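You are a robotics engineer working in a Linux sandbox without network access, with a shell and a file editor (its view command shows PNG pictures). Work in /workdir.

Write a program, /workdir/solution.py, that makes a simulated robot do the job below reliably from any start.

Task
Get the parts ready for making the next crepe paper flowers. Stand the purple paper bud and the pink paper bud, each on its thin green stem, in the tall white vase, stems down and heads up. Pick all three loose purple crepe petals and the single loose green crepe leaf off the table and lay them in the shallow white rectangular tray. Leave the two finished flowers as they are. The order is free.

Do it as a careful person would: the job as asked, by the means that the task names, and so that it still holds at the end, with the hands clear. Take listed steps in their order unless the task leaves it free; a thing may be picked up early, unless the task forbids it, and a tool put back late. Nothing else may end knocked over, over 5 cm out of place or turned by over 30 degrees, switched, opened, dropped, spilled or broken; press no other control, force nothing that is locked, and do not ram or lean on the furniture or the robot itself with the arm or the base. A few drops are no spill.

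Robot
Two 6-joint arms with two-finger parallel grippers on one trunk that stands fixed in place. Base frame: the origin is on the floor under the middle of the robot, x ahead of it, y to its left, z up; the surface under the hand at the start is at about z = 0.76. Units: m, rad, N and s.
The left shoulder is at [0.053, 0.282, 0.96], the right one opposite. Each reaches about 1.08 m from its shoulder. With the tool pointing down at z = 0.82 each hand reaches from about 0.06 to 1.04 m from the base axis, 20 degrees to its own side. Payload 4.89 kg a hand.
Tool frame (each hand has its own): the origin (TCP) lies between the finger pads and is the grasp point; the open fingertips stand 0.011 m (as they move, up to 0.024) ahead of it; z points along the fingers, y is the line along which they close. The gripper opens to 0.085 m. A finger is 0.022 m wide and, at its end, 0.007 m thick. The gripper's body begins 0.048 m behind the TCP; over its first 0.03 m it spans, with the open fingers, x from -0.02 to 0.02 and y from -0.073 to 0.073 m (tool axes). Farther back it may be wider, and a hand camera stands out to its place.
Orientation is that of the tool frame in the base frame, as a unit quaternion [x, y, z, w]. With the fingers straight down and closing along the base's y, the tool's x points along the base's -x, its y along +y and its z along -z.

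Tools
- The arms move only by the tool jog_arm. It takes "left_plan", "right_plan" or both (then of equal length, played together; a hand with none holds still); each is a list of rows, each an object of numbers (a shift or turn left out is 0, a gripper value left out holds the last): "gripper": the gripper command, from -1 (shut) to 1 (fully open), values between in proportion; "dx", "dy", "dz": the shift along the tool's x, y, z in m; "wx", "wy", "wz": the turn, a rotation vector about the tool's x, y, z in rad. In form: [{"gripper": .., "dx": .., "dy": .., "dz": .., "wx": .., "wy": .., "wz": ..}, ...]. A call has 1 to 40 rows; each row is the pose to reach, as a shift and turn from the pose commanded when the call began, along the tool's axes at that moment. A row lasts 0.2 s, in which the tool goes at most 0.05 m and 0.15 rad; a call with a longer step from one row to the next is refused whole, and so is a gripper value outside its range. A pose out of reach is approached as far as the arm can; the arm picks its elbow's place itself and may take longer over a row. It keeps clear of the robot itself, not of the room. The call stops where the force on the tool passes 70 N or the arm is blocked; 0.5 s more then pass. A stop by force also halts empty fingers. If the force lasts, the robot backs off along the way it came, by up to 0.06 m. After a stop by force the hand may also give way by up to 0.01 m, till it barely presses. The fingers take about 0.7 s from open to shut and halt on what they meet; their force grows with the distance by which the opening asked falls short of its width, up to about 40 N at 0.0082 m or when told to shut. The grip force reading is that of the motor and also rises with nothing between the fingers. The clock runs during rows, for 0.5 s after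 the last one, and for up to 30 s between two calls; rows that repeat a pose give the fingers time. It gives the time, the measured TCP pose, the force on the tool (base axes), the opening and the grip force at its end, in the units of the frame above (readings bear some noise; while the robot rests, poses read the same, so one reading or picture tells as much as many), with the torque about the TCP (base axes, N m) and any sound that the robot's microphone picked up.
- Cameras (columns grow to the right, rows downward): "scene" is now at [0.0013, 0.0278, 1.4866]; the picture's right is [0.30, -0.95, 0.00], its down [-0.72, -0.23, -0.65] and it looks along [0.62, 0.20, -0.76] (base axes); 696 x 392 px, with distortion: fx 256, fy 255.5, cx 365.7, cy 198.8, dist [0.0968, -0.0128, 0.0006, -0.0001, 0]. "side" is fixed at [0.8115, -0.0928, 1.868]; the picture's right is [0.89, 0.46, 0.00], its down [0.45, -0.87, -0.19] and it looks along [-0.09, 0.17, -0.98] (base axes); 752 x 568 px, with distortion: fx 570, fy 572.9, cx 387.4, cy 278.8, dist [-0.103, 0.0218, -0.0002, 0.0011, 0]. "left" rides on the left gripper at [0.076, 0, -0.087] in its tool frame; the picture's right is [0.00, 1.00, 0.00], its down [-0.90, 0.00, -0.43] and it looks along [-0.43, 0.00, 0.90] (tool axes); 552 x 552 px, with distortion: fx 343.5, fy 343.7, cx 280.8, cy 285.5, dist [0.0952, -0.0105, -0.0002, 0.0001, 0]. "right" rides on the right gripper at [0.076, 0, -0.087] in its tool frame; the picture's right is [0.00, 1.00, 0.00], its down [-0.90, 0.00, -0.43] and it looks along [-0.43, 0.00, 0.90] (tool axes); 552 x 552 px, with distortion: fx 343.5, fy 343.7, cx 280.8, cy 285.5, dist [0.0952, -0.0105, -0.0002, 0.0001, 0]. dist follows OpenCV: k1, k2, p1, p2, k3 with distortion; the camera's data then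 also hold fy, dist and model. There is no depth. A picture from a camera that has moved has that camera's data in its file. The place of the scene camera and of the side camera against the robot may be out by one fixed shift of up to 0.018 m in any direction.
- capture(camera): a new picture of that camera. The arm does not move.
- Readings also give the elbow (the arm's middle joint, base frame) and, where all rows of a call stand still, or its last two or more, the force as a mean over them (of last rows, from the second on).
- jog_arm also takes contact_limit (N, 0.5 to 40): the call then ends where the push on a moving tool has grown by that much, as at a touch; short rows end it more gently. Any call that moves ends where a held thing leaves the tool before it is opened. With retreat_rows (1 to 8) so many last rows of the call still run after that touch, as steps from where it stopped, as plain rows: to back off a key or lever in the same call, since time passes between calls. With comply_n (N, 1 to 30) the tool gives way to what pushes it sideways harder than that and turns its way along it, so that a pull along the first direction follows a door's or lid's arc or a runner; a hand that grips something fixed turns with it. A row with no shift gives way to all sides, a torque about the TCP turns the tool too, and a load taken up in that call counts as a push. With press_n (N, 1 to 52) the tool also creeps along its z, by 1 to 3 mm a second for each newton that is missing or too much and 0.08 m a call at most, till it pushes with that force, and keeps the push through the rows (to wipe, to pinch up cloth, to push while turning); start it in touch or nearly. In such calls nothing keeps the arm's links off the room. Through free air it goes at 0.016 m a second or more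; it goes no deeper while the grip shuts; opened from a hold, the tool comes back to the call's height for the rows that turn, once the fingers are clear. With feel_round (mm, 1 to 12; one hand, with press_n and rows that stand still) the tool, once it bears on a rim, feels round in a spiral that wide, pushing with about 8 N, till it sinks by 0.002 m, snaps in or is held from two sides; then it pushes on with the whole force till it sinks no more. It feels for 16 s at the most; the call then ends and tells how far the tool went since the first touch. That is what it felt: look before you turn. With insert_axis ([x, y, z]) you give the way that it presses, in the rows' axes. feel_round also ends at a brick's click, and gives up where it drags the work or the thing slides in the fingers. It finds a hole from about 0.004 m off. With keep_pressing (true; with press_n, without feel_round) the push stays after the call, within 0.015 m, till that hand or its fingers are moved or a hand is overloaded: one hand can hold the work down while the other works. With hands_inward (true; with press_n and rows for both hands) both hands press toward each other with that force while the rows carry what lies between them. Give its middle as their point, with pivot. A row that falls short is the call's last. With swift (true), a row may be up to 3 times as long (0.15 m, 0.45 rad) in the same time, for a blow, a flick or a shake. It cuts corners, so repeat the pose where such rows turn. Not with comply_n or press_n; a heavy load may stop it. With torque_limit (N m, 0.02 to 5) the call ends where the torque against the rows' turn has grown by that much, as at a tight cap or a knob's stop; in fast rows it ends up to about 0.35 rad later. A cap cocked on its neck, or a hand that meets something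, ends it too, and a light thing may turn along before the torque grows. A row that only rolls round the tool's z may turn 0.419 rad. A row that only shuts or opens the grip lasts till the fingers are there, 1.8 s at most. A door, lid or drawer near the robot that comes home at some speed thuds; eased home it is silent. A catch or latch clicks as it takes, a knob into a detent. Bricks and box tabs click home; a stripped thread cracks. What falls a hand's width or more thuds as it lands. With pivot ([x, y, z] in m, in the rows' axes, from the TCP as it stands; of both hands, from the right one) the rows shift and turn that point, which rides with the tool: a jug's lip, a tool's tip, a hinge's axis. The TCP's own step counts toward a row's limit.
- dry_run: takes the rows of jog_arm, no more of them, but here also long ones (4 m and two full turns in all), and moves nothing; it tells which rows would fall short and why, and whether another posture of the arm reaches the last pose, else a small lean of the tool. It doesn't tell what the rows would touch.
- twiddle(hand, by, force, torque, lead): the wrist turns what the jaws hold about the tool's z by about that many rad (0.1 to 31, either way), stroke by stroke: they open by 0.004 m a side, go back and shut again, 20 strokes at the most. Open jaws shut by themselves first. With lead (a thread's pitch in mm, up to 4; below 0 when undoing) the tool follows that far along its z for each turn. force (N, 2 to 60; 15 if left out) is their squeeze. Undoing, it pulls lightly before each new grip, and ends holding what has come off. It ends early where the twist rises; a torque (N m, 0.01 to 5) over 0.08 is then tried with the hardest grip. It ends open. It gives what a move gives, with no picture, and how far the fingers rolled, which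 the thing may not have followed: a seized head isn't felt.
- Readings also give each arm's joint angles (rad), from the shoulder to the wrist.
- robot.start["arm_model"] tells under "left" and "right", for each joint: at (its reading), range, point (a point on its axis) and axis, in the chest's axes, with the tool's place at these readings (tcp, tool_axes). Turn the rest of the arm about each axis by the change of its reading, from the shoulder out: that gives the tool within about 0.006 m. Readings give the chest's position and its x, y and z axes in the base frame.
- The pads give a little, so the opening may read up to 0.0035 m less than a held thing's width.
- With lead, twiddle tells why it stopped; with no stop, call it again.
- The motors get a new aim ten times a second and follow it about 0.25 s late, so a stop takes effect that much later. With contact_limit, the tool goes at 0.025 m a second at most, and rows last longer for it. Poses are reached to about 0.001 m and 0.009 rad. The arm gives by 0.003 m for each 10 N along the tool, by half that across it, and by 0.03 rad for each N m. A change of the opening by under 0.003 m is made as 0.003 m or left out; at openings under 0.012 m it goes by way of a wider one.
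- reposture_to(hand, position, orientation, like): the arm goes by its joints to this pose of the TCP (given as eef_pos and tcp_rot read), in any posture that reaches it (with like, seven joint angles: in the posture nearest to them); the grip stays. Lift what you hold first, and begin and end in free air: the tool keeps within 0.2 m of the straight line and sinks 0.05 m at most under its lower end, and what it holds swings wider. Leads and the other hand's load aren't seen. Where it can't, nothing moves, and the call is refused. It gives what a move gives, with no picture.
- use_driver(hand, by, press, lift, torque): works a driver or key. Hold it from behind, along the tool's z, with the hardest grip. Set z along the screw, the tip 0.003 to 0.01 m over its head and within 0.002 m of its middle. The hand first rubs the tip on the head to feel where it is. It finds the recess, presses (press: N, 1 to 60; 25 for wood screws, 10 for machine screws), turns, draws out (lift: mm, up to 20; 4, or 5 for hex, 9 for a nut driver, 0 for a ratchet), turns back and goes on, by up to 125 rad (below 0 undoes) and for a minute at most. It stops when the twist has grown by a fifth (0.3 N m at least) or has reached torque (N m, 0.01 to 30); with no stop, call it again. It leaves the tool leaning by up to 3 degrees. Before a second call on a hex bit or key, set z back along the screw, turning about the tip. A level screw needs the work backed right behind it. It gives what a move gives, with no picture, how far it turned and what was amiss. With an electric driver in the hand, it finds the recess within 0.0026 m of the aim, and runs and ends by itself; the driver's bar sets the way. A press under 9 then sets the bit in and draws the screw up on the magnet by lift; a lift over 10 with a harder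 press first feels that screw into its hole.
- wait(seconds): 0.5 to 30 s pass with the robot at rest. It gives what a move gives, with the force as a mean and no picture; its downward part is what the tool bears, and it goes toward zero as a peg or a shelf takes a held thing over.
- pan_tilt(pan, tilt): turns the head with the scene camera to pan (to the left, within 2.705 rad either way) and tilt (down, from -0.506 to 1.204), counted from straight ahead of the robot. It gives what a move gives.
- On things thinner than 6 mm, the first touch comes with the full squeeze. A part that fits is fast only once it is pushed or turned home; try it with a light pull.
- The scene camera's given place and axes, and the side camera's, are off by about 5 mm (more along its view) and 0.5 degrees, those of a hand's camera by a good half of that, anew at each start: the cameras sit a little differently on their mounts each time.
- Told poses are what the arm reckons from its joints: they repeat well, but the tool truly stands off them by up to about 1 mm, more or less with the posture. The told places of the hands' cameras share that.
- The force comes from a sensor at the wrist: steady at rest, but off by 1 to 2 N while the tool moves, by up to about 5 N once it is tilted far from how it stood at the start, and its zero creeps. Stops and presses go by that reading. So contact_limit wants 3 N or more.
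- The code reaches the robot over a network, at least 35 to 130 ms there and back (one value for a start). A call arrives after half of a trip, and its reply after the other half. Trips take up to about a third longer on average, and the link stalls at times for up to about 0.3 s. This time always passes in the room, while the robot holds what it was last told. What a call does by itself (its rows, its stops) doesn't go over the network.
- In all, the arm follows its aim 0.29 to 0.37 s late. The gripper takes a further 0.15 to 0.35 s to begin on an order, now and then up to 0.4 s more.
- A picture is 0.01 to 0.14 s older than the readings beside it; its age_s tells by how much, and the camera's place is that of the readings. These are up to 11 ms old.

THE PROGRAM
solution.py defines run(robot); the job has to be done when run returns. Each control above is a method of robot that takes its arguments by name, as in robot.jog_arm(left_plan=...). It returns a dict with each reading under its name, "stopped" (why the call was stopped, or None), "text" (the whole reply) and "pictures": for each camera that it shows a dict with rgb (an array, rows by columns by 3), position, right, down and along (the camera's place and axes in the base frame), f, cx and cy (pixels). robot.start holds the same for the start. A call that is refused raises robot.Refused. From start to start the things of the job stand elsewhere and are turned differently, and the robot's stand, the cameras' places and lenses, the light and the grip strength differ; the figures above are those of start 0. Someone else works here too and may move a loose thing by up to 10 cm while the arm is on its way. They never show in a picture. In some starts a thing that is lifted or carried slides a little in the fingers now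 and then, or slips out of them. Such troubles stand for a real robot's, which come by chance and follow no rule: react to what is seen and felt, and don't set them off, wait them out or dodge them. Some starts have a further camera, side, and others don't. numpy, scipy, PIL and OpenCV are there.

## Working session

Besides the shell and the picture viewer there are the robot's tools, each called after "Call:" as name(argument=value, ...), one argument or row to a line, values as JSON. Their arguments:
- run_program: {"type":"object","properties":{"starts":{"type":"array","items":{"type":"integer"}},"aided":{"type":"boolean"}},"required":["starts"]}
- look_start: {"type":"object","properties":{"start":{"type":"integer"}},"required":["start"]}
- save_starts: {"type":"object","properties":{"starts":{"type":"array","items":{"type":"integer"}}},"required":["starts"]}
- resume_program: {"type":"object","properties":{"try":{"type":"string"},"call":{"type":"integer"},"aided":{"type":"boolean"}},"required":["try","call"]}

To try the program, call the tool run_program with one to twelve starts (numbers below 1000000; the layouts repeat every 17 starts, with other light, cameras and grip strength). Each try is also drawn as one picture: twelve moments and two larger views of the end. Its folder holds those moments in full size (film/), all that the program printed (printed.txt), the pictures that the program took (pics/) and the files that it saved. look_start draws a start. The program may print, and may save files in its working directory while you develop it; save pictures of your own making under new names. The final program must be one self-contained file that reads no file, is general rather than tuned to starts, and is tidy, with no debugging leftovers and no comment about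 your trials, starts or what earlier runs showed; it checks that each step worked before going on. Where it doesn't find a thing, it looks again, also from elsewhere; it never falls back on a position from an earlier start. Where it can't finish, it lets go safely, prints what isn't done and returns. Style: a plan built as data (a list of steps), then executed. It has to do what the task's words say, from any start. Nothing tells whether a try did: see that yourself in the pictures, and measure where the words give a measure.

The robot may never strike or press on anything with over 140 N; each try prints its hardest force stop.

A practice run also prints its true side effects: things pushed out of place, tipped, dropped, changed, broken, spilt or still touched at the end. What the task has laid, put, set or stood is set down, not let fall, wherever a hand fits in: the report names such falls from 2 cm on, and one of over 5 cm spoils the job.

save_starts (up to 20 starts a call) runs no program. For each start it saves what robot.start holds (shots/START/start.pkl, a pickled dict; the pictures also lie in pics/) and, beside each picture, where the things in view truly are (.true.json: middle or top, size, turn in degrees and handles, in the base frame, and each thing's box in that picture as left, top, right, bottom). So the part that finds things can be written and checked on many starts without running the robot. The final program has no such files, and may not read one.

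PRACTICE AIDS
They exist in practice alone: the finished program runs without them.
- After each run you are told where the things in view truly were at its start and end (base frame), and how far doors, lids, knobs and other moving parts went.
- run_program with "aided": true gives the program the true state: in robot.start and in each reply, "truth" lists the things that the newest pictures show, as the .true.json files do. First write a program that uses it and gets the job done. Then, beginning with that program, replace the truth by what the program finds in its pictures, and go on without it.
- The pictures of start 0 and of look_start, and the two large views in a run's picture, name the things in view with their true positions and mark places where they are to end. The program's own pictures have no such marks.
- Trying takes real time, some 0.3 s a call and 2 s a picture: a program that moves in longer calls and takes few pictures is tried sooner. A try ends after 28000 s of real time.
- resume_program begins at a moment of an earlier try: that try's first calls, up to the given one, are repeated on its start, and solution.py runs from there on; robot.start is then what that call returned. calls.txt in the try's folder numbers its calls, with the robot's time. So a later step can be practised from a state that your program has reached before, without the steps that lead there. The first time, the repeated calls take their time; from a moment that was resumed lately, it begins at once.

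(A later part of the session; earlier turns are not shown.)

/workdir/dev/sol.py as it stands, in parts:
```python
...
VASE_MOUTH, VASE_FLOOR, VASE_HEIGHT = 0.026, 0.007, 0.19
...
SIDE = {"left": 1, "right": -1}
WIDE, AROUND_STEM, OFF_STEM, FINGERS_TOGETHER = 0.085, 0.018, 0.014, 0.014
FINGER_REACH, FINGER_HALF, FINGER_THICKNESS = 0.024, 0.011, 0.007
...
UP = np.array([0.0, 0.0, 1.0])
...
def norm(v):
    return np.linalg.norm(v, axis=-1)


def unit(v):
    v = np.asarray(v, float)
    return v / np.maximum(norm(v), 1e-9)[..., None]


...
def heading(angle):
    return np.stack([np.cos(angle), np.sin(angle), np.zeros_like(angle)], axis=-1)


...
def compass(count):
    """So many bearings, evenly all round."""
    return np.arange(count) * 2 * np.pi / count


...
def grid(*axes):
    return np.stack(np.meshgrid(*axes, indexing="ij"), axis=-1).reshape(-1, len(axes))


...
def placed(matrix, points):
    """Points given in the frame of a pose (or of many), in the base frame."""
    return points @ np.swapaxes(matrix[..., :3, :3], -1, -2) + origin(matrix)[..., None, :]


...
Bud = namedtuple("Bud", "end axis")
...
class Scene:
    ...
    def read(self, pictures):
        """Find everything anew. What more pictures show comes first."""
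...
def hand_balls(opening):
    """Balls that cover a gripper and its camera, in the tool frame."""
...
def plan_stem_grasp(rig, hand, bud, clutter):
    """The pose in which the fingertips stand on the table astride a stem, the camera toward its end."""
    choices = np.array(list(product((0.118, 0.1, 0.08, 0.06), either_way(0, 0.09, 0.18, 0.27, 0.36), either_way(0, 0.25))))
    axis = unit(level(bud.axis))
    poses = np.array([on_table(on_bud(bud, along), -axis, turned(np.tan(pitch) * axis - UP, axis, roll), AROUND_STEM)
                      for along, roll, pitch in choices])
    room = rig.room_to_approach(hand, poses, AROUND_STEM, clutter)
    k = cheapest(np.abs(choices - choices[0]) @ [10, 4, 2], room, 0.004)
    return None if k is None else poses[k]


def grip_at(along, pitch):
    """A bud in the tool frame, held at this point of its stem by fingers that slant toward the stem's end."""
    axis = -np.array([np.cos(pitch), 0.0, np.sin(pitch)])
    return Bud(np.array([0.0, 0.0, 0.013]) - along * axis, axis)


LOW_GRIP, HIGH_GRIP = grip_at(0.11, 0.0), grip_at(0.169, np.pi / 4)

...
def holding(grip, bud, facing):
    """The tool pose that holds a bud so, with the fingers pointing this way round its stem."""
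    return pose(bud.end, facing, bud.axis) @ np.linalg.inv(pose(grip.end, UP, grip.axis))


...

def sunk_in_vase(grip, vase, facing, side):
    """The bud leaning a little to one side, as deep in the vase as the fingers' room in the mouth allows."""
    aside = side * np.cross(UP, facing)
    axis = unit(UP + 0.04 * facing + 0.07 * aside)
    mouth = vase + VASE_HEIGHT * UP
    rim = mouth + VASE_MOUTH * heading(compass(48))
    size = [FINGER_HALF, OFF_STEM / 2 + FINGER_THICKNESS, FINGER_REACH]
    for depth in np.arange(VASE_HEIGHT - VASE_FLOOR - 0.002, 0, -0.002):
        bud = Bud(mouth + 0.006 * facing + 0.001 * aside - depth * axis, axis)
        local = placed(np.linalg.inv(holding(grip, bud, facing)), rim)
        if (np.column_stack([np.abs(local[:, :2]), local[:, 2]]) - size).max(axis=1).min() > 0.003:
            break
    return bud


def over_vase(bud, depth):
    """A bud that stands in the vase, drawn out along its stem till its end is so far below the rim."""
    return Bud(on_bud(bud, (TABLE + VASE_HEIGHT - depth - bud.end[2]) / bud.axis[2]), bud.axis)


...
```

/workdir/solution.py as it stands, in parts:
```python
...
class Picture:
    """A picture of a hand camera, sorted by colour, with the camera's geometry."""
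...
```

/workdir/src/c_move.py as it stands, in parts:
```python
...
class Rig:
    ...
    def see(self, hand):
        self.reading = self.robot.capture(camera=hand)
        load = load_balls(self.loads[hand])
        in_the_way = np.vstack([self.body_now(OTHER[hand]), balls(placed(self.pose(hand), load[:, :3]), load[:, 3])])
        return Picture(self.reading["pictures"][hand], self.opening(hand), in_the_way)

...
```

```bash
        slid = find_held_piece(picture, kind, self.rig.pose(hand))
        if slid is None:
            raise Failed(f"the {kind} is not between the fingers")
        self.rig.loads[hand] = Load(kind, slid)

    def look_at_tray(self, hand):
        picture = self.rig.look_down(hand, tray_rim(self.scene.tray)[0][::4], 0.42)
        tray = find_tray([picture], self.scene.tray.middle)
        if tray is None:
            raise Failed("the tray is no longer where it was")
        self.keep_tray(tray)
        self.scene.follow_vase(picture)
        return picture

    def keep_tray(self, tray):
        """Take a new place for the tray, with its ends told apart as before."""
        self.scene.tray = tray._replace(yaw=tray.yaw + np.pi * round((self.scene.tray.yaw - tray.yaw) / np.pi))

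    def lay_piece(self, hand, kind):
        rig, scene = self.rig, self.scene
        tool = plan_laying(rig, hand, scene.tray, self.laid[kind])
        for _ in range(LOOKS):
            rig.travel(hand, backed_off(tool, APPROACH))
            picture = rig.see(hand)
            self.check_piece(hand, picture)
            tray = find_tray([picture], scene.tray.middle)
            if tray is None:
                self.look_at_tray(hand)
            else:
                self.keep_tray(tray)
            aimed, tool = tool, plan_laying(rig, hand, scene.tray, self.laid[kind])
            if tray is not None and norm(origin(tool) - origin(aimed)) < 0.02 and tool[:3, 0] @ aimed[:3, 0] > 0.98:
                break
        else:
            raise Failed("the tray does not stay in view")
        spot = placed(tool, np.array([[rig.loads[hand].grip, 0.0, FINGER_REACH]]))[0]
        self.set_down(hand, tool, PAPERS[kind].width + 0.006)
        picture = self.look_at_tray(hand)
        patch = at_height(spot, TABLE + TRAY_FLOOR) + grid(steps(0.02, 0.005), steps(0.02, 0.005), [0.0])
        if picture.sample(picture.masks[PAPERS[kind].colour], patch).mean() < 0.25 or not in_tray(scene.tray, spot):
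            raise Failed(f"the {kind} is not to be seen in the tray")

    def set_down(self, hand, tool, opening):
        """Lower a load till it is down or the hand touches, let go, and draw back."""
        rig = self.rig
        rig.move(hand, backed_off(tool, 0.02))
        if rig.feel(hand, tool) > 0.003:
            rig.move(hand, backed_off(rig.pose(hand), 0.003))
        rig.set_jaws(hand, opening, stages=2)
        rig.loads[hand] = None
        self.lift(hand)

    # Buds

    def stand_in_vase(self, kind):
        rig = self.rig
        bud = self.next_loose(kind)
        hand = min(HANDS, key=lambda hand: max(span(middle_of(bud) - rig.arms[hand].base),
                                               span(self.scene.vase - rig.arms[OTHER[hand]].base)))
        hand = self.take_bud(hand, kind, bud)
        for _ in range(LOOKS):
            hand = self.pass_bud(hand)
            if held_at(rig.loads[hand].grip) > 0.14 and self.insert_bud(hand):
                return self.check_vase(kind)
        raise Failed(f"the {kind} does not stay in a grip that lets it reach the bottom of the vase")

    def take_bud(self, hand, kind, bud):
        """Pick a bud up by its stem, with this hand if it can. Returns the hand that holds it."""
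        rig = self.rig
        for _ in range(LOOKS):
            rig.park(OTHER[hand])
            bud, clutter = self.look_closer(hand, kind, bud)
            tool = plan_stem_grasp(rig, hand, bud, clutter)
            if tool is None:
                hand = OTHER[hand]
                continue
            rig.travel(hand, backed_off(tool, APPROACH), WIDE)
            closer = self.find_again(rig.see(hand), kind, bud, 0.012)
            if closer is None:
                continue
            along = held_at(grip_seen(tool, bud))
            tool = shifted(tool, level(on_bud(closer, along) - on_bud(bud, along)))
            rig.set_jaws(hand, AROUND_STEM)
            self.land(hand, tool)
            rig.set_jaws(hand, 0.0)
            rig.loads[hand] = Load(kind, grip_seen(rig.pose(hand), closer))
            self.check_stem(hand)
            self.lift(hand)
            self.check_stem(hand)
            return hand
        raise Failed(f"neither hand gets at the stem of the {kind}")

    def holds_stem(self, hand):
        return 1.3 * STEM_RADIUS < self.rig.opening(hand) < 5 * STEM_RADIUS

    def check_stem(self, hand):
        if not self.holds_stem(hand):
            raise Failed(f"the {hand} hand has no stem between its fingers")

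    def measure_grip(self, hand, picture):
        """The bud in a hand, as the other hand's camera shows it."""
        self.check_stem(hand)
        kind, tool = self.rig.loads[hand].kind, self.rig.pose(hand)
        for bud in find_buds(picture, kind, origin(tool), tool[:3, 1]):
            grip = grip_seen(tool, bud)
            if norm(np.cross(grip.end - 0.013 * UP, grip.axis)) < 0.03:
                self.rig.loads[hand] = Load(kind, grip)
                return bud_in(tool, grip)
        raise Failed(f"the {kind} is not to be seen in the {hand} hand")

    def pass_bud(self, giver):
        """Pass the bud on: from low on its stem to just below its head, or back. Returns the hand that holds it."""
        rig, taker = self.rig, OTHER[giver]
        rig.park(taker)
        for _ in range(LOOKS):
            kind, grip = rig.loads[giver]
            new_grip = HIGH_GRIP if held_at(grip) < 0.135 else LOW_GRIP
            offer, facing = plan_handover(rig, giver, new_grip)
            rig.travel(giver, offer)
            rig.travel(taker, backed_off(holding(new_grip, bud_in(offer, grip), facing), 0.13), WIDE)
            bud = self.measure_grip(giver, rig.see(taker))
            take = holding(new_grip, bud, facing)
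            if bud.axis[2] > 0.97 and rig.arms[taker].links(take[None])[1][0]:
                break
            rig.park(taker)
        else:
            raise Failed("the bud does not stay upright in the fingers")
        rig.move(taker, backed_off(take, 0.08), 0.035)
        rig.move(taker, backed_off(take, 0.03))
        if rig.feel(taker, take) > 0.005 and rig.feel(taker, take) > 0.005:
            raise Failed("the hands met before the stem was between the fingers")
        rig.set_jaws(taker, 0.0)
        self.check_stem(taker)
        rig.set_jaws(giver, 0.03)
        rig.loads[giver], rig.loads[taker] = None, Load(kind, new_grip)
        rig.move(giver, backed_off(rig.pose(giver), 0.13))
        self.check_stem(taker)
        return taker

    def insert_bud(self, hand):
        """Lower the held bud into the vase and let go. False if it is held too low on its stem for that."""
        rig, scene, watcher = self.rig, self.scene, OTHER[hand]
        for _ in range(LOOKS):
            rig.park(watcher)
            way = plan_insertion(rig, hand, rig.loads[hand].grip)
            if way is None:
                raise Failed(f"the {hand} hand does not reach over the vase")
            facing, side = way

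            def tool_at(depth=None):
                grip = rig.loads[hand].grip
                bud = sunk_in_vase(grip, scene.vase, facing, side)
                return holding(grip, bud if depth is None else over_vase(bud, depth), facing)

            rig.travel(hand, shifted(tool_at(-0.025), -0.14 * facing))
            from_behind = rig.see(hand)
            if not self.vase_stays([from_behind]):
                continue
            rig.move(hand, tool_at(-0.025))
            turns = bearing(facing) - SIDE[watcher] * np.array([1.4, 1.2, 1.6, 1.0, 1.85, 0.85])
            sights = unit(np.vstack([heading(turns) - slope * UP for slope in (0.6, 0.4, 0.85)]))
            from_aside = rig.look(watcher, scene.vase + np.outer([0.2, 0.32], UP), sights, 0.5)
            self.measure_grip(hand, from_aside)
            if not (self.vase_stays([from_aside]) and self.vase_stays([from_behind, from_aside])):
                continue
            if sunk_in_vase(rig.loads[hand].grip, scene.vase, facing, side).end[2] > TABLE + VASE_FLOOR + 0.017:
                return False
            rig.move(hand, tool_at(-0.015))
            left_to_go = rig.feel(hand, tool_at(0.05))
            bud = self.measure_grip(hand, rig.see(watcher))
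            if left_to_go > 0.01 or span(over_vase(bud, 0.0).end - scene.vase) > VASE_MOUTH:
                rig.move(hand, tool_at(-0.025))
                continue
            rig.move(hand, tool_at(0.12), pace=0.015)
            if rig.feel(hand, tool_at()) > 0.008:
                rig.feel(hand, tool_at())
            self.check_stem(hand)
            rig.set_jaws(hand, OFF_STEM)
            rig.loads[hand] = None
            self.lift(hand)
            rig.set_jaws(hand, WIDE)
            return True
        raise Failed("the stem does not find the mouth of the vase")

    def vase_stays(self, pictures):
        """Find the vase in new pictures. False if it has to be approached anew."""
        before, found = self.scene.vase, find_vase(pictures, self.scene.vase)
        if found is None:
            return len(pictures) == 1
        self.scene.vase = found
        return span(found - before) < 0.02

    def check_vase(self, kind):
        pictures = [self.rig.see(hand) for hand in HANDS]
        for other in (kind, *self.scene.heads):
            head = find_head(pictures, other, self.scene.vase)
            if head is not None:
                self.scene.heads[other] = head
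        if kind not in self.scene.heads:
            raise Failed(f"the head of the {kind} is not to be seen over the vase")

    # Trying, and getting clear after a failure

    def attempt(self, step):
        for _ in range(TRIES_PER_STEP):
            try:
                getattr(self, step.action)(step.thing)
                return True
            except (Failed, self.rig.robot.Refused) as trouble:
                print(f"{step.thing}: {trouble}")
                self.surveyed = False
                self.get_clear()
        return False

    def get_clear(self):
        """Set down whatever the hands still hold, and bring them up and away."""
        for action in (self.draw_back, self.put_back, self.rig.park):
            for hand in sorted(HANDS, key=lambda hand: self.rig.loads[hand] is not None):
                try:
                    action(hand)
                except (Failed, self.rig.robot.Refused) as trouble:
                    print(f"{hand} hand: {trouble}")

    def draw_back(self, hand):
        rig, load = self.rig, self.rig.loads[hand]
        if load and load.kind in BUDS and not self.holds_stem(hand):
            rig.loads[hand] = load = None
        if load is None and rig.opening(hand) < OFF_STEM - 0.002:
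            rig.set_jaws(hand, OFF_STEM)
        tool = rig.pose(hand)
        if tool[2, 3] < TABLE + APPROACH or (load is None and rig.room(hand, tool[None])[0] < 0.01):
            self.lift(hand)
        if load and load.kind in PAPERS and find_held_piece(rig.see(hand), load.kind, rig.pose(hand)) is None:
            rig.loads[hand] = None

    def put_back(self, hand):
        """Lay a load on a bare part of the table."""
        rig, load = self.rig, self.rig.loads[hand]
        if load is None:
            return
        rig.park(hand)
        middle = np.array([0.66, 0.0, TABLE])
        clutter = Clutter(rig.look_down(OTHER[hand], middle[None], 0.6), self.scene.tray)
        rig.park(OTHER[hand])
        choices = grid(steps(0.16, 0.04), steps(0.28, 0.04), compass(8))
        spots, axes = middle + level(choices), heading(choices[:, 2])
        if load.kind in PAPERS:
            poses = pose(spots + (FINGER_REACH + 0.003) * UP, axes, -UP)
        else:
            poses = holding(load.grip, Bud(spots - axes * BUD_LENGTH / 2 + HEAD_RADIUS * UP, axes), -UP)
        room = rig.room_to_approach(hand, poses, WIDE, clutter)
        k = cheapest(3 * span(choices) + 0.2 * rig.twist(hand, poses), room, 0.015)
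        if k is None:
            raise Failed(f"there is no bare place for the {load.kind}")
        rig.travel(hand, backed_off(poses[k], APPROACH))
        self.set_down(hand, poses[k], PAPERS[load.kind].width + 0.006 if load.kind in PAPERS else 0.03)

    def left_to_do(self, failed):
        """The steps that do not hold, by a fresh look at the whole table."""
        try:
            self.survey()
        except (Failed, self.rig.robot.Refused) as trouble:
            print(trouble)
            return failed
        counts = Counter(failed) | Counter({step: len(self.scene.loose[step.thing]) for step in PLAN})
        return list(counts.elements())


def run(robot):
    job, to_do = Job(robot), PLAN
    for _ in range(ROUNDS):
        to_do = job.left_to_do([step for step in to_do if not job.attempt(step)])
        if not to_do:
            break
    job.get_clear()
    for step in to_do:
        print(f"Not done: {step.action.replace('_', ' ')}: {step.thing}")
    if not to_do:
        print("The petals and the leaf lie in the tray, and both buds stand in the vase.")
E
cat > build.sh <<'E'
#!/bin/bash
cd /workdir
cat src/a_head.py src/b_see.py src/c_move.py src/d_job.py > dev/sol.py
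if [ "$1" = final ]; then cp dev/sol.py solution.py; else cat dev/sol.py dev/log.py $1 > solution.py; fi
E
chmod +x build.sh
cat > dev/log.py <<'E'


# ---- dev logging
import functools, time, traceback
np.set_printoptions(precision=4, suppress=True, linewidth=200)
_LOG = []
_N = [0]
def _log(*a):
    if not _LOG: _LOG.append(open('log.txt', 'w'))
    print(*a, file=_LOG[0], flush=True)
def _short(v):
    if isinstance(v, Piece): return f'Piece({v.middle[:2]},{np.degrees(bearing(v.axis)):.0f}deg,{v.length*1000:.0f}x{v.width*1000:.0f})'
    if isinstance(v, Bud): return f'Bud({v.end},{v.axis})'
    if isinstance(v, np.ndarray) and v.shape == (4, 4): return f'Pose({v[:3,3]},x{v[:3,0].round(2)},z{v[:3,2].round(2)})'
    if isinstance(v, (tuple, list)) and not isinstance(v, Tray): return '[' + ', '.join(_short(x) for x in v[:6]) + ']'
    if isinstance(v, (Picture, Clutter, Rig, Job, Scene)): return '.'
    if isinstance(v, np.ndarray) and v.size > 9: return f'arr{v.shape}'
    return str(v)
def _wrap(f, name, pre):
    @functools.wraps(f)
    def g(*a, **k):
        if pre: _log('>>', name, _short(a))
        t = time.process_time()
        r = f(*a, **k)
        if not pre or r is not None: _log('  =', name, _short(r), '(%.1fs)' % (time.process_time() - t))
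        return r
    return g
for _n in ('plan_squeeze_', 'plan_slide', 'plan_laying', 'plan_stem_grasp', 'plan_handover', 'plan_insertion', 'find_vase', 'find_tray', 'find_head', 'find_held_piece'):
    if _n in globals(): globals()[_n] = _wrap(globals()[_n], _n, False)
for _n, _f in list(vars(Job).items()):
    if callable(_f) and not _n.startswith('_') and _n not in ('holds_stem', 'check_stem', 'keep_tray'): setattr(Job, _n, _wrap(_f, _n, True))
class _Spy:
    def __init__(s, r): s.r = r; s.start = r.start; s.Refused = r.Refused
    def __getattr__(s, name):
        def call(**k):
            _N[0] += 1
            try: r = getattr(s.r, name)(**k)
            except s.Refused as e: _log('   REFUSED', e); raise
            if name == 'capture':
                _log('   #%d capture' % _N[0], k['camera'], 't', r['t'])
                for t in r.get('truth', []): _log('        truth', t['name'], t['centre'], {q: t[q] for q in ('yaw', 'tilt', 'lies_open', 'foot_top_z') if q in t})
            else:
                for h in HANDS:
                    if h + '_plan' in k: _log('   #%d' % _N[0], h, len(k[h + '_plan']), 'rows', {q: v for q, v in k.items() if 'plan' not in q and q != 'insert_axis'} or '', 't', r['t'], r[h + '_eef_pos'], 'gap', r[h + '_finger_gap'], 'F', r[h + '_contact_force'], (r['stopped'] or '')[:150])
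            if 'sound' in r and r['sound']: _log('      sound', r['sound'])
            return r
        return call
_run = run
def run(robot):
    _run(_Spy(robot))
E
./build.sh && cat > dev/t_plan.py <<'E'
import sys,time,pickle; sys.path[:0]=['/workdir/dev']
from data import *; import sol as S
from scipy.spatial.transform import Rotation as R
np.set_printoptions(precision=3,suppress=True,linewidth=200)
class Fake:
    def __init__(s,n):
        s.start=pickle.load(open(f'/workdir/shots/{n}/start.pkl','rb')); s.r={k:v for k,v in s.start.items() if k!='pictures'}; s.t=0
    def jog_arm(s,**k):
        for h in S.HANDS:
            if h+'_plan' in k:
                rows=k[h+'_plan']; l=rows[-1]; A=R.from_quat(s.r[h+'_tcp_rot']); s.t+=0.2*len(rows)+.5
                s.r[h+'_eef_pos']=np.array(s.r[h+'_eef_pos'])+A.apply([l.get(q,0) for q in('dx','dy','dz')]); s.r[h+'_tcp_rot']=(A*R.from_rotvec([l.get(q,0) for q in('wx','wy','wz')])).as_quat()
                if 'gripper' in l: s.r[h+'_finger_gap']=max((l['gripper']+1)/2*.085,.0048)
        return s.r
if __name__=='__main__':
  for n in range(17):
    L=layout(n); f=Fake(n); job=S.Job(f); rig,sc=job.rig,job.scene; rig.reading=f.r; rig.see=lambda h:None
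    out=[]
    try:
        for h,x,y in S.SURVEY: rig.look_down(h,np.array([[x,y,.76]]),.55)
        sc.vase=S.at_height(np.array(L['tall vase'][0]['centre']),.76); T=L['petal tray'][0]; sc.tray=S.Tray(S.at_height(np.array(T['centre']),.76),np.radians(T['yaw']))
        for kind,T in zip(S.BUDS,L['paper bud']):
            ax=S.heading(np.radians(T['yaw'])); bud=S.Bud(np.array(T['centre'])-ax*.1235,ax); t0=f.t
            rig.park('right'); rig.look_down('left',S.outline_of(bud)); tool=S.plan_stem_grasp(rig,'left',bud,None)
            rig.travel('left',S.backed_off(tool,S.APPROACH)); rig.set_jaws('left',0); rig.loads['left']=S.Load(kind,S.grip_seen(tool,bud)); out.append(('z',tool[:3,2],round(S.held_at(rig.loads['left'].grip),3)))
            job.measure_grip=lambda h,p:S.bud_in(rig.pose(h),rig.loads[h].grip); job.vase_stays=lambda p:True
            h=job.pass_bud('left'); out.append(('H',rig.pose(h)[:3,3])); way=S.plan_insertion(rig,h,S.HIGH_GRIP); b=S.sunk_in_vase(S.HIGH_GRIP,sc.vase,*way)
            ok=job.insert_bud(h); out.append((ok,round(np.degrees(S.bearing(way[0]))),way[1],round(b.end[2],3),round(f.t-t0)))
            sc.heads[kind]=S.unit(S.level(b.axis))*.028+.222*S.UP
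    except S.Failed as e: out.append(e)
    print(n,*out)
E
time python3 dev/t_plan.py
```

```text
0 ('z', array([ 0.09 ,  0.003, -0.996]), np.float64(0.118)) ('H', array([ 0.615, -0.008,  1.228])) (False, 20, 1, np.float64(0.79), 33) ('z', array([ 0.179, -0.003, -0.984]), np.float64(0.118)) ('H', array([ 0.615, -0.008,  1.228])) (True, 6, -1, np.float64(0.776), 49)
1 ('z', array([ 0.009, -0.247, -0.969]), np.float64(0.118)) ('H', array([ 0.545, -0.168,  1.278])) (True, 16, 1, np.float64(0.776), 42) ('z', array([ 0.083, -0.249, -0.965]), np.float64(0.1)) there is no room to pass the bud from hand to hand
2 ('z', array([ 0.09 ,  0.003, -0.996]), np.float64(0.118)) ('H', array([ 0.615, -0.008,  1.228])) (True, 15, 1, np.float64(0.776), 42) ('z', array([ 0.179, -0.003, -0.984]), np.float64(0.118)) ('H', array([ 0.615, -0.008,  1.228])) (True, 1, -1, np.float64(0.776), 45)
3 ('z', array([ 0.,  0., -1.]), np.float64(0.118)) ('H', array([ 0.615, -0.008,  1.228])) (False, 27, 1, np.float64(0.79), 32) ('z', array([ 0.09 , -0.002, -0.996]), np.float64(0.118)) ('H', array([ 0.615, -0.008,  1.228])) (False, 27, -1, np.float64(0.792), 38)
4 ('z', array([ 0.,  0., -1.]), np.float64(0.118)) ('H', array([ 0.615, -0.008,  1.228])) (False, 27, 1, np.float64(0.79), 30) ('z', array([ 0.,  0., -1.]), np.float64(0.118)) ('H', array([ 0.615, -0.008,  1.228])) (False, 27, -1, np.float64(0.792), 36)
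5 ('z', array([ 0.,  0., -1.]), np.float64(0.118)) ('H', array([ 0.545, -0.008,  1.228])) (False, 28, 1, np.float64(0.79), 29) ('z', array([ 0.,  0., -1.]), np.float64(0.118)) ('H', array([ 0.545, -0.008,  1.228])) (True, 14, -1, np.float64(0.776), 47)
6 ('z', array([ 0.09 ,  0.003, -0.996]), np.float64(0.118)) ('H', array([ 0.615, -0.168,  1.228])) (False, 27, 1, np.float64(0.79), 31) ('z', array([ 0.179, -0.003, -0.984]), np.float64(0.118)) ('H', array([ 0.615, -0.168,  1.228])) (False, 27, -1, np.float64(0.792), 36)
7 ('z', array([ 0.09 ,  0.003, -0.996]), np.float64(0.118)) ('H', array([ 0.615, -0.088,  1.228])) (False, 20, 1, np.float64(0.79), 30) ('z', array([ 0.179, -0.003, -0.984]), np.float64(0.118)) ('H', array([ 0.615, -0.088,  1.228])) (False, 34, -1, np.float64(0.792), 34)
8 ('z', array([ 0.,  0., -1.]), np.float64(0.118)) ('H', array([ 0.615, -0.008,  1.228])) (True, 24, 1, np.float64(0.776), 42) ('z', array([ 0.,  0., -1.]), np.float64(0.118)) ('H', array([ 0.615, -0.008,  1.228])) (False, 24, -1, np.float64(0.79), 33)
9 ('z', array([ 0.,  0., -1.]), np.float64(0.118)) ('H', array([ 0.615, -0.008,  1.228])) (True, 14, 1, np.float64(0.776), 44) ('z', array([ 0.,  0., -1.]), np.float64(0.118)) ('H', array([ 0.615, -0.008,  1.228])) (True, 0, -1, np.float64(0.776), 48)
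10 ('z', array([ 0.,  0., -1.]), np.float64(0.118)) ('H', array([ 0.615, -0.008,  1.228])) (True, 8, 1, np.float64(0.776), 43) ('z', array([ 0.,  0., -1.]), np.float64(0.118)) ('H', array([ 0.615, -0.008,  1.228])) (True, -7, -1, np.float64(0.776), 46)
11 ('z', array([ 0.09 ,  0.003, -0.996]), np.float64(0.118)) ('H', array([ 0.685, -0.008,  1.228])) (False, 19, 1, np.float64(0.79), 31) ('z', array([ 0.179, -0.003, -0.984]), np.float64(0.118)) ('H', array([ 0.685, -0.008,  1.228])) (False, 19, -1, np.float64(0.792), 35)
12 ('z', array([ 0.,  0., -1.]), np.float64(0.118)) ('H', array([ 0.615, -0.008,  1.228])) (True, 23, 1, np.float64(0.776), 42) ('z', array([ 0.09 , -0.002, -0.996]), np.float64(0.118)) ('H', array([ 0.615, -0.008,  1.228])) (True, 9, 1, np.float64(0.776), 44)
13 ('z', array([ 0.,  0., -1.]), np.float64(0.118)) ('H', array([ 0.615, -0.008,  1.228])) (False, 80, 1, np.float64(0.79), 33) ('z', array([ 0.,  0., -1.]), np.float64(0.118)) ('H', array([ 0.615, -0.008,  1.228])) (False, 80, -1, np.float64(0.792), 40)
14 ('z', array([ 0.,  0., -1.]), np.float64(0.118)) ('H', array([ 0.615, -0.008,  1.228])) (True, 32, 1, np.float64(0.776), 44) ('z', array([-0.004, -0.247, -0.969]), np.float64(0.118)) the left hand has no free way
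15 ('z', array([ 0.09 ,  0.003, -0.996]), np.float64(0.118)) ('H', array([ 0.615, -0.088,  1.228])) (False, 26, 1, np.float64(0.79), 31) ('z', array([ 0.09 , -0.002, -0.996]), np.float64(0.08)) ('H', array([ 0.615, -0.088,  1.228])) (False, 26, -1, np.float64(0.79), 36)
16 ('z', array([ 0.09 ,  0.003, -0.996]), np.float64(0.118)) ('H', array([ 0.615, -0.008,  1.228])) (True, 17, 1, np.float64(0.776), 43) ('z', array([ 0.179, -0.003, -0.984]), np.float64(0.118)) ('H', array([ 0.615, -0.008,  1.228])) (False, 17, -1, np.float64(0.79), 33)
real	0m35.158s
user	0m34.389s
sys	0m0.154s
```

```bash
cd /workdir && python3 - <<'E'
s=open('src/d_job.py').read()
a=s.index('def sunk_in_vase'); b=s.index('def over_vase')
s=s[:a]+'''def sunk_in_vase(grip, vase, facing, side):
    """The bud leaning a little to one side, as deep in the vase as the fingers' room in the mouth allows."""
    axis = unit(UP + 0.04 * facing + 0.07 * side * np.cross(UP, facing))
    mouth = vase + VASE_HEIGHT * UP
    depths, aheads = grid(VASE_HEIGHT - VASE_FLOOR - np.arange(0.002, 0.12, 0.002), np.arange(0, 0.009, 0.001)).T
    ends = mouth + np.outer(aheads, facing) - np.outer(depths, axis)
    rim = placed(np.linalg.inv(holding(grip, Bud(ends, axis), facing)), mouth + VASE_MOUTH * heading(compass(72)))
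    rim[..., :2] = np.abs(rim[..., :2])
    room = norm(np.maximum(rim - [FINGER_HALF, OFF_STEM / 2 + FINGER_THICKNESS, FINGER_REACH], 0)).min(axis=1)
    return Bud(ends[np.argmax(depths + 10 * np.minimum(room, 0.0045) + 0.1 * np.minimum(room, 0.01))], axis)


'''+s[b:]
s=s.replace('''def grip_at(along, pitch):''','''def grip_at(along, pitch, depth):''').replace("Bud(np.array([0.0, 0.0, 0.013]) - along * axis, axis)","Bud(depth * UP - along * axis, axis)")
s=s.replace("grip_at(0.11, 0.0), grip_at(0.169, np.pi / 4)","grip_at(0.11, 0.0, 0.012), grip_at(0.17, np.pi / 4, 0.016)")
s=s.replace("@ [10, 4, 2]","@ [10, 4, 5]")
open('src/d_job.py','w').write(s)
s=open('src/a_head.py').read()
s=s.replace("0.085, 0.018, 0.014, 0.014","0.085, 0.018, 0.013, 0.014")
open('src/a_head.py','w').write(s)
E
./build.sh; python3 - <<'E'
import sys; sys.path[:0]=['/workdir/dev']
import sol as S, numpy as np
from scipy.spatial.distance import cdist
np.set_printoptions(precision=4,suppress=True)
for along in (0.16,0.165,0.17,0.175):
  for dep in (0.012,0.016,0.02):
    print(along,dep,S.sunk_in_vase(S.grip_at(along,np.pi/4,dep),np.array([0,0,.76]),np.array([1.,0,0]),1).end)
bud=S.Bud(np.zeros(3),S.UP)
for sep in (0.96,1.1):
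 for along in (0.1,0.118,0.135):
  r=[]
  for pitch in (-0.25,0,0.25,0.5):
    G=S.holding(S.grip_at(along,pitch,0.02),bud,S.heading(-sep)); T=S.holding(S.HIGH_GRIP,bud,S.heading(sep))
    a=S.hand_balls(0.03); b=S.hand_balls(0.035)
    r.append((cdist(S.placed(G,a[:,:3]),S.placed(T,b[:,:3]))-a[:,3:]-b[:,3]).min())
  print(sep,along,np.array(r))
E
python3 dev/t_plan.py | sed 's/np.float64//g; s/array//g'
```

```text
0.16 0.012 [ 0.0003 -0.0117  0.7835]
0.16 0.016 [ 0.0003 -0.0117  0.7835]
0.16 0.02 [-0.0006 -0.0115  0.7855]
0.165 0.012 [ 0.0011 -0.0121  0.7776]
0.165 0.016 [ 0.0011 -0.0121  0.7776]
0.165 0.02 [-0.0008 -0.0119  0.7796]
0.17 0.012 [-0.0001 -0.0123  0.7736]
0.17 0.016 [-0.0001 -0.0123  0.7736]
0.17 0.02 [-0.001  -0.0122  0.7756]
0.175 0.012 [-0.0012 -0.0126  0.7696]
0.175 0.016 [-0.0041 -0.0123  0.7736]
0.175 0.02 [-0.0012 -0.0126  0.7696]
0.96 0.1 [0.0499 0.0477 0.0392 0.0296]
0.96 0.118 [0.0328 0.0299 0.0238 0.0147]
0.96 0.135 [0.0167 0.0136 0.0083 0.0039]
1.1 0.1 [0.0488 0.0471 0.0395 0.0296]
1.1 0.118 [0.0312 0.0292 0.0241 0.0147]
1.1 0.135 [0.0151 0.0123 0.0077 0.0024]
0 ('z', ([ 0.09 ,  0.003, -0.996]), (0.118)) ('H', ([ 0.614, -0.009,  1.231])) (True, 20, 1, (0.774), 45) ('z', ([ 0.179, -0.003, -0.984]), (0.118)) ('H', ([ 0.614, -0.009,  1.231])) (True, 6, -1, (0.774), 47)
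1 ('z', ([ 0.09 ,  0.003, -0.996]), (0.1)) ('H', ([ 0.684, -0.009,  1.231])) (True, 16, 1, (0.774), 43) ('z', ([ 0.267, -0.005, -0.964]), (0.118)) ('H', ([ 0.684, -0.009,  1.231])) (True, 1, 1, (0.774), 44)
2 ('z', ([ 0.09 ,  0.003, -0.996]), (0.118)) ('H', ([ 0.614, -0.009,  1.231])) (True, 15, 1, (0.774), 42) ('z', ([ 0.179, -0.003, -0.984]), (0.118)) ('H', ([ 0.614, -0.009,  1.231])) (True, 1, 1, (0.774), 45)
3 ('z', ([ 0.,  0., -1.]), (0.118)) ('H', ([ 0.614, -0.009,  1.231])) (True, 27, 1, (0.774), 44) ('z', ([ 0.09 , -0.002, -0.996]), (0.118)) ('H', ([ 0.614, -0.009,  1.231])) (True, 12, 1, (0.774), 49)
4 ('z', ([ 0.,  0., -1.]), (0.118)) ('H', ([ 0.614, -0.009,  1.231])) (True, 27, 1, (0.774), 42) ('z', ([ 0.,  0., -1.]), (0.118)) ('H', ([ 0.614, -0.009,  1.231])) (True, 13, 1, (0.774), 46)
5 ('z', ([ 0.,  0., -1.]), (0.118)) ('H', ([ 0.544, -0.009,  1.231])) (True, 28, 1, (0.774), 40) ('z', ([ 0.,  0., -1.]), (0.118)) ('H', ([ 0.544, -0.009,  1.231])) (True, 14, 1, (0.774), 44)
6 ('z', ([ 0.09 ,  0.003, -0.996]), (0.118)) ('H', ([ 0.614, -0.169,  1.231])) (True, 27, 1, (0.774), 43) ('z', ([ 0.179, -0.003, -0.984]), (0.118)) ('H', ([ 0.614, -0.169,  1.231])) (True, 13, 1, (0.774), 46)
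7 ('z', ([ 0.09 ,  0.003, -0.996]), (0.118)) ('H', ([ 0.614, -0.089,  1.231])) (True, 20, 1, (0.774), 42) ('z', ([ 0.179, -0.003, -0.984]), (0.118)) ('H', ([ 0.614, -0.089,  1.231])) (True, 6, 1, (0.774), 45)
8 ('z', ([ 0.,  0., -1.]), (0.118)) ('H', ([ 0.614, -0.009,  1.231])) (True, 24, 1, (0.774), 42) ('z', ([ 0.,  0., -1.]), (0.118)) ('H', ([ 0.614, -0.009,  1.231])) (True, 10, 1, (0.774), 45)
9 ('z', ([ 0.,  0., -1.]), (0.118)) ('H', ([ 0.614, -0.009,  1.231])) (True, 14, 1, (0.774), 44) ('z', ([ 0.,  0., -1.]), (0.118)) ('H', ([ 0.614, -0.009,  1.231])) (True, 0, 1, (0.774), 48)
10 ('z', ([ 0.,  0., -1.]), (0.118)) ('H', ([ 0.614, -0.009,  1.231])) (True, 8, 1, (0.774), 43) ('z', ([ 0.,  0., -1.]), (0.118)) ('H', ([ 0.614, -0.009,  1.231])) (True, -7, 1, (0.774), 46)
11 ('z', ([ 0.09 ,  0.003, -0.996]), (0.118)) ('H', ([ 0.684, -0.009,  1.231])) (True, 19, 1, (0.774), 43) ('z', ([ 0.179, -0.003, -0.984]), (0.118)) ('H', ([ 0.684, -0.009,  1.231])) (True, 5, 1, (0.774), 45)
12 ('z', ([ 0.,  0., -1.]), (0.118)) ('H', ([ 0.614, -0.009,  1.231])) (True, 23, 1, (0.774), 42) ('z', ([ 0.09 , -0.002, -0.996]), (0.118)) ('H', ([ 0.614, -0.009,  1.231])) (True, 9, 1, (0.774), 45)
13 ('z', ([ 0.,  0., -1.]), (0.118)) ('H', ([ 0.614, -0.009,  1.231])) (True, 80, 1, (0.774), 44) ('z', ([ 0.,  0., -1.]), (0.118)) ('H', ([ 0.614, -0.009,  1.231])) (True, 80, 1, (0.774), 50)
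14 ('z', ([ 0.,  0., -1.]), (0.118)) ('H', ([ 0.614, -0.009,  1.231])) (True, 32, 1, (0.774), 44) ('z', ([ 0.09 , -0.002, -0.996]), (0.08)) ('H', ([ 0.614, -0.009,  1.231])) (True, 17, 1, (0.774), 49)
15 ('z', ([ 0.09 ,  0.003, -0.996]), (0.118)) ('H', ([ 0.614, -0.089,  1.231])) (True, 26, 1, (0.774), 43) ('z', ([ 0.09 , -0.002, -0.996]), (0.08)) ('H', ([ 0.614, -0.089,  1.231])) (True, 12, 1, (0.774), 47)
16 ('z', ([ 0.09 ,  0.003, -0.996]), (0.118)) ('H', ([ 0.614, -0.009,  1.231])) (True, 17, 1, (0.774), 42) ('z', ([ 0.179, -0.003, -0.984]), (0.118)) ('H', ([ 0.614, -0.009,  1.231])) (True, 3, 1, (0.774), 45)
```

Call:
run_program(
  starts=[0],
  aided=true,
)

```text
start 0: the program crashed; ended at 2 s after 2 calls; force stops 0; side effects: none; picture: runs/008_start0/film.png
truly, at the start (base frame, m): paper bud middle [0.934, 0.126, 0.767], turned -88.0 degrees; tall vase middle [0.99, -0.079, 0.855], turned -103.0 degrees; paper bud middle [0.975, 0.131, 0.767], turned -91.0 degrees; crepe petal middle [0.887, -0.214, 0.761], its own corners [[0.874, -0.189, 0.762], [0.868, -0.229, 0.762], [0.903, -0.233, 0.762], [0.905, -0.192, 0.762]], 100% lying open; petal tray middle [0.484, 0.07, 0.771], turned -147.0 degrees; crepe petal middle [0.717, 0.032, 0.761], its own corners [[0.691, 0.021, 0.762], [0.731, 0.011, 0.762], [0.737, 0.047, 0.762], [0.696, 0.052, 0.761]], 100% lying open; crepe petal middle [0.813, 0.156, 0.761], its own corners [[0.791, 0.138, 0.762], [0.831, 0.14, 0.762], [0.828, 0.175, 0.762], [0.788, 0.17, 0.761]], 100% lying open; crepe leaf middle [0.65, -0.25, 0.762], its own corners [[0.607, -0.264, 0.76], [0.681, -0.263, 0.76], [0.68, -0.236, 0.766], [0.607, -0.24, 0.766]], 100% lying open
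truly, at the end (base frame, m): paper bud middle [0.934, 0.126, 0.767], turned -88.0 degrees; tall vase middle [0.99, -0.079, 0.855], turned -103.0 degrees; paper bud middle [0.975, 0.131, 0.767], turned -91.0 degrees; crepe petal middle [0.887, -0.214, 0.761], its own corners [[0.874, -0.189, 0.762], [0.868, -0.229, 0.762], [0.903, -0.233, 0.762], [0.905, -0.192, 0.762]], 100% lying open; petal tray middle [0.484, 0.07, 0.771], turned -147.0 degrees; crepe petal middle [0.717, 0.032, 0.761], its own corners [[0.691, 0.021, 0.762], [0.731, 0.011, 0.762], [0.737, 0.047, 0.762], [0.696, 0.052, 0.761]], 100% lying open; crepe petal middle [0.813, 0.156, 0.761], its own corners [[0.791, 0.138, 0.762], [0.831, 0.14, 0.762], [0.828, 0.175, 0.762], [0.788, 0.17, 0.761]], 100% lying open; crepe leaf middle [0.65, -0.25, 0.762], its own corners [[0.607, -0.264, 0.76], [0.681, -0.263, 0.76], [0.68, -0.236, 0.766], [0.607, -0.24, 0.766]], 100% lying open
Traceback (most recent call last):
  File "solution.py", line 1383, in run
    _run(_Spy(robot))
    ~~~~^^^^^^^^^^^^^
  File "solution.py", line 1326, in run
    to_do = job.left_to_do([step for step in to_do if not job.attempt(step)])
                                                          ~~~~~~~~~~~^^^^^^
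  File "solution.py", line 1357, in g
    r = f(*a, **k)
  File "solution.py", line 1261, in attempt
    getattr(self, step.action)(step.thing)
    ~~~~~~~~~~~~~~~~~~~~~~~~~~^^^^^^^^^^^^
  File "solution.py", line 1357, in g
    r = f(*a, **k)
  File "solution.py", line 1014, in lay_in_tray
    piece = self.next_loose(kind)
  File "solution.py", line 1357, in g
    r = f(*a, **k)
  File "solution.py", line 981, in next_loose
    self.survey(kind)
    ~~~~~~~~~~~^^^^^^
  File "solution.py", line 1357, in g
    r = f(*a, **k)
  File "solution.py", line 967, in survey
    pictures = [rig.look_down(hand, np.array([[x, y, TABLE]]), 0.55) for hand, x, y in SURVEY]
                ~~~~~~~~~~~~~^^^^^^^^^^^^^^^^^^^^^^^^^^^^^^^^^^^^^^^
  File "solution.py", line 786, in look_down
    return self.look(hand, targets, unit(np.vstack([-UP, *tilted])), distance)
           ~~~~~~~~~^^^^^^^^^^^^^^^^^^^^^^^^^^^^^^^^^^^^^^^^^^^^^^^^^^^^^^^^^^
  File "solution.py", line 782, in look
    return self.see(hand)
           ~~~~~~~~^^^^^^
  File "solution.py", line 684, in see
    self.reading = self.robot.capture(camera=hand)
                   ~~~~~~~~~~~~~~~~~~^^^^^^^^^^^^^
  File "solution.py", line 1373, in call
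    _log('   #%d capture' % _N[0], k['camera'], 't', r['t'])
                                                     ~^^^^^
KeyError: 't'
```

```bash
cd /workdir && python3 - <<'E'
s=open('src/c_move.py').read()
s=s.replace('''        self.reading = self.robot.capture(camera=hand)
        load =''','''        load =''').replace('''Picture(self.reading["pictures"][hand],''','''Picture(self.robot.capture(camera=hand)["pictures"][hand],''')
open('src/c_move.py','w').write(s)
s=open('dev/log.py').read()
s=s.replace("k['camera'], 't', r['t'])","k['camera'])")
open('dev/log.py','w').write(s)
E
./build.sh; wc -l src/* solution.py
```

```text
   196 src/a_head.py
   372 src/b_see.py
   219 src/c_move.py
   545 src/d_job.py
  1382 solution.py
  2714 total
```

Call:
run_program(
  starts=[0],
  aided=true,
)

```text
start 0: the program ran to its end; ended at 2453 s after 1547 calls; force stops 0; side effects: none; picture: runs/009_start0/film.png
truly, at the start (base frame, m): paper bud middle [0.934, 0.126, 0.767], turned -88.0 degrees; tall vase middle [0.99, -0.079, 0.855], turned -103.0 degrees; paper bud middle [0.975, 0.131, 0.767], turned -91.0 degrees; crepe petal middle [0.887, -0.214, 0.761], its own corners [[0.874, -0.189, 0.762], [0.868, -0.229, 0.762], [0.903, -0.233, 0.762], [0.905, -0.192, 0.762]], 100% lying open; petal tray middle [0.484, 0.07, 0.771], turned -147.0 degrees; crepe petal middle [0.717, 0.032, 0.761], its own corners [[0.691, 0.021, 0.762], [0.731, 0.011, 0.762], [0.737, 0.047, 0.762], [0.696, 0.052, 0.761]], 100% lying open; crepe petal middle [0.813, 0.156, 0.761], its own corners [[0.791, 0.138, 0.762], [0.831, 0.14, 0.762], [0.828, 0.175, 0.762], [0.788, 0.17, 0.761]], 100% lying open; crepe leaf middle [0.65, -0.25, 0.762], its own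 corners [[0.607, -0.264, 0.76], [0.681, -0.263, 0.76], [0.68, -0.236, 0.766], [0.607, -0.24, 0.766]], 100% lying open
truly, at the end (base frame, m): paper bud middle [0.997, -0.069, 0.889], turned 93.0 degrees; tall vase middle [0.99, -0.079, 0.855], turned -104.0 degrees; paper bud middle [0.618, -0.003, 0.767], turned -91.0 degrees; crepe petal middle [0.893, -0.216, 0.761], its own corners [[0.883, -0.19, 0.762], [0.872, -0.229, 0.762], [0.907, -0.237, 0.762], [0.914, -0.197, 0.761]], 100% lying open; petal tray middle [0.484, 0.07, 0.771], turned -147.0 degrees; crepe petal middle [0.717, 0.032, 0.761], its own corners [[0.691, 0.021, 0.762], [0.731, 0.011, 0.762], [0.737, 0.047, 0.762], [0.696, 0.052, 0.761]], 100% lying open; crepe petal middle [0.813, 0.156, 0.761], its own corners [[0.791, 0.138, 0.762], [0.831, 0.14, 0.762], [0.828, 0.175, 0.762], [0.788, 0.17, 0.761]], 100% lying open; crepe leaf middle [0.492, 0.073, 0.767], its own corners [[0.485, 0.029, 0.769], [0.516, 0.095, 0.77], [0.492, 0.106, 0.767], [0.463, 0.038, 0.767]], 100% lying open
truly, parts that move: glue gun switch turns from -12 (shut) to 12 (open) degrees: -12 at the start, -12 to -12 on the way, -12 at the end; glue gun trigger turns from 0 (shut) to 18 (open) degrees: -0 at the start, -0 to -0 on the way, -0 at the end; wire stand turns from 0 (shut) to 95 (open) degrees: 0.1 at the start, 0.1 to 0.1 on the way, 0.1 at the end; top right bits cabinet drawer slides from 0 (shut) to 94 (open) mm: 0 at the start, 0 to 0 on the way, 0 at the end; second right bits cabinet drawer slides from 0 (shut) to 94 (open) mm: 0 at the start, 0 to 0 on the way, 0 at the end
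e the piece or to slide it clear
petal: there is no room to take the piece or to slide it clear
petal: there is no room to take the piece or to slide it clear
pink bud: the pink bud is not to be seen in the right hand
pink bud: the pink bud is not to be seen in the right hand
pink bud: the pink bud is not to be seen in the right hand
pink bud: the pink bud is not to be seen in the right hand
petal: there is no room to take the piece or to slide it clear
petal: there is no room to take the piece or to slide it clear
petal: there is no room to take the piece or to slide it clear
petal: there is no room to take the piece or to slide it clear
petal: there is no room to take the piece or to slide it clear
petal: there is no room to take the piece or to slide it clear
petal: there is no room to take the piece or to slide it clear
petal: there is no room to take the piece or to slide it clear
petal: there is no room to take the piece or to slide it clear
petal: there is no room to take the piece or to slide it clear
petal: there is no room to take the piece or to slide it clear
petal: there is no room to take the piece or to slide it clear
pink bud: the pink bud is not to be seen in the right hand
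pink bud: the pink bud is not to be seen in the right hand
pink bud: the pink bud is not to be seen in the right hand
pink bud: the pink bud is not to be seen in the right hand
petal: there is no room to take the piece or to slide it clear
petal: there is no room to take the piece or to slide it clear
petal: there is no room to take the piece or to slide it clear
petal: there is no room to take the piece or to slide it clear
petal: there is no room to take the piece or to slide it clear
petal: there is no room to take the piece or to slide it clear
petal: there is no room to take the piece or to slide it clear
petal: there is no room to take the piece or to slide it clear
petal: there is no room to take the piece or to slide it clear
petal: there is no room to take the piece or to slide it clear
petal: there is no room to take the piece or to slide it clear
petal: there is no room to take the piece or to slide it clear
pink bud: the pink bud is not to be seen in the right hand
pink bud: the pink bud is not to be seen in the right hand
pink bud: the pink bud is not to be seen in the right hand
pink bud: the pink bud is not to be seen in the right hand
Not done: lay in tray: petal
Not done: lay in tray: petal
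Not done: lay in tray: petal
Not done: stand in vase: pink bud
```

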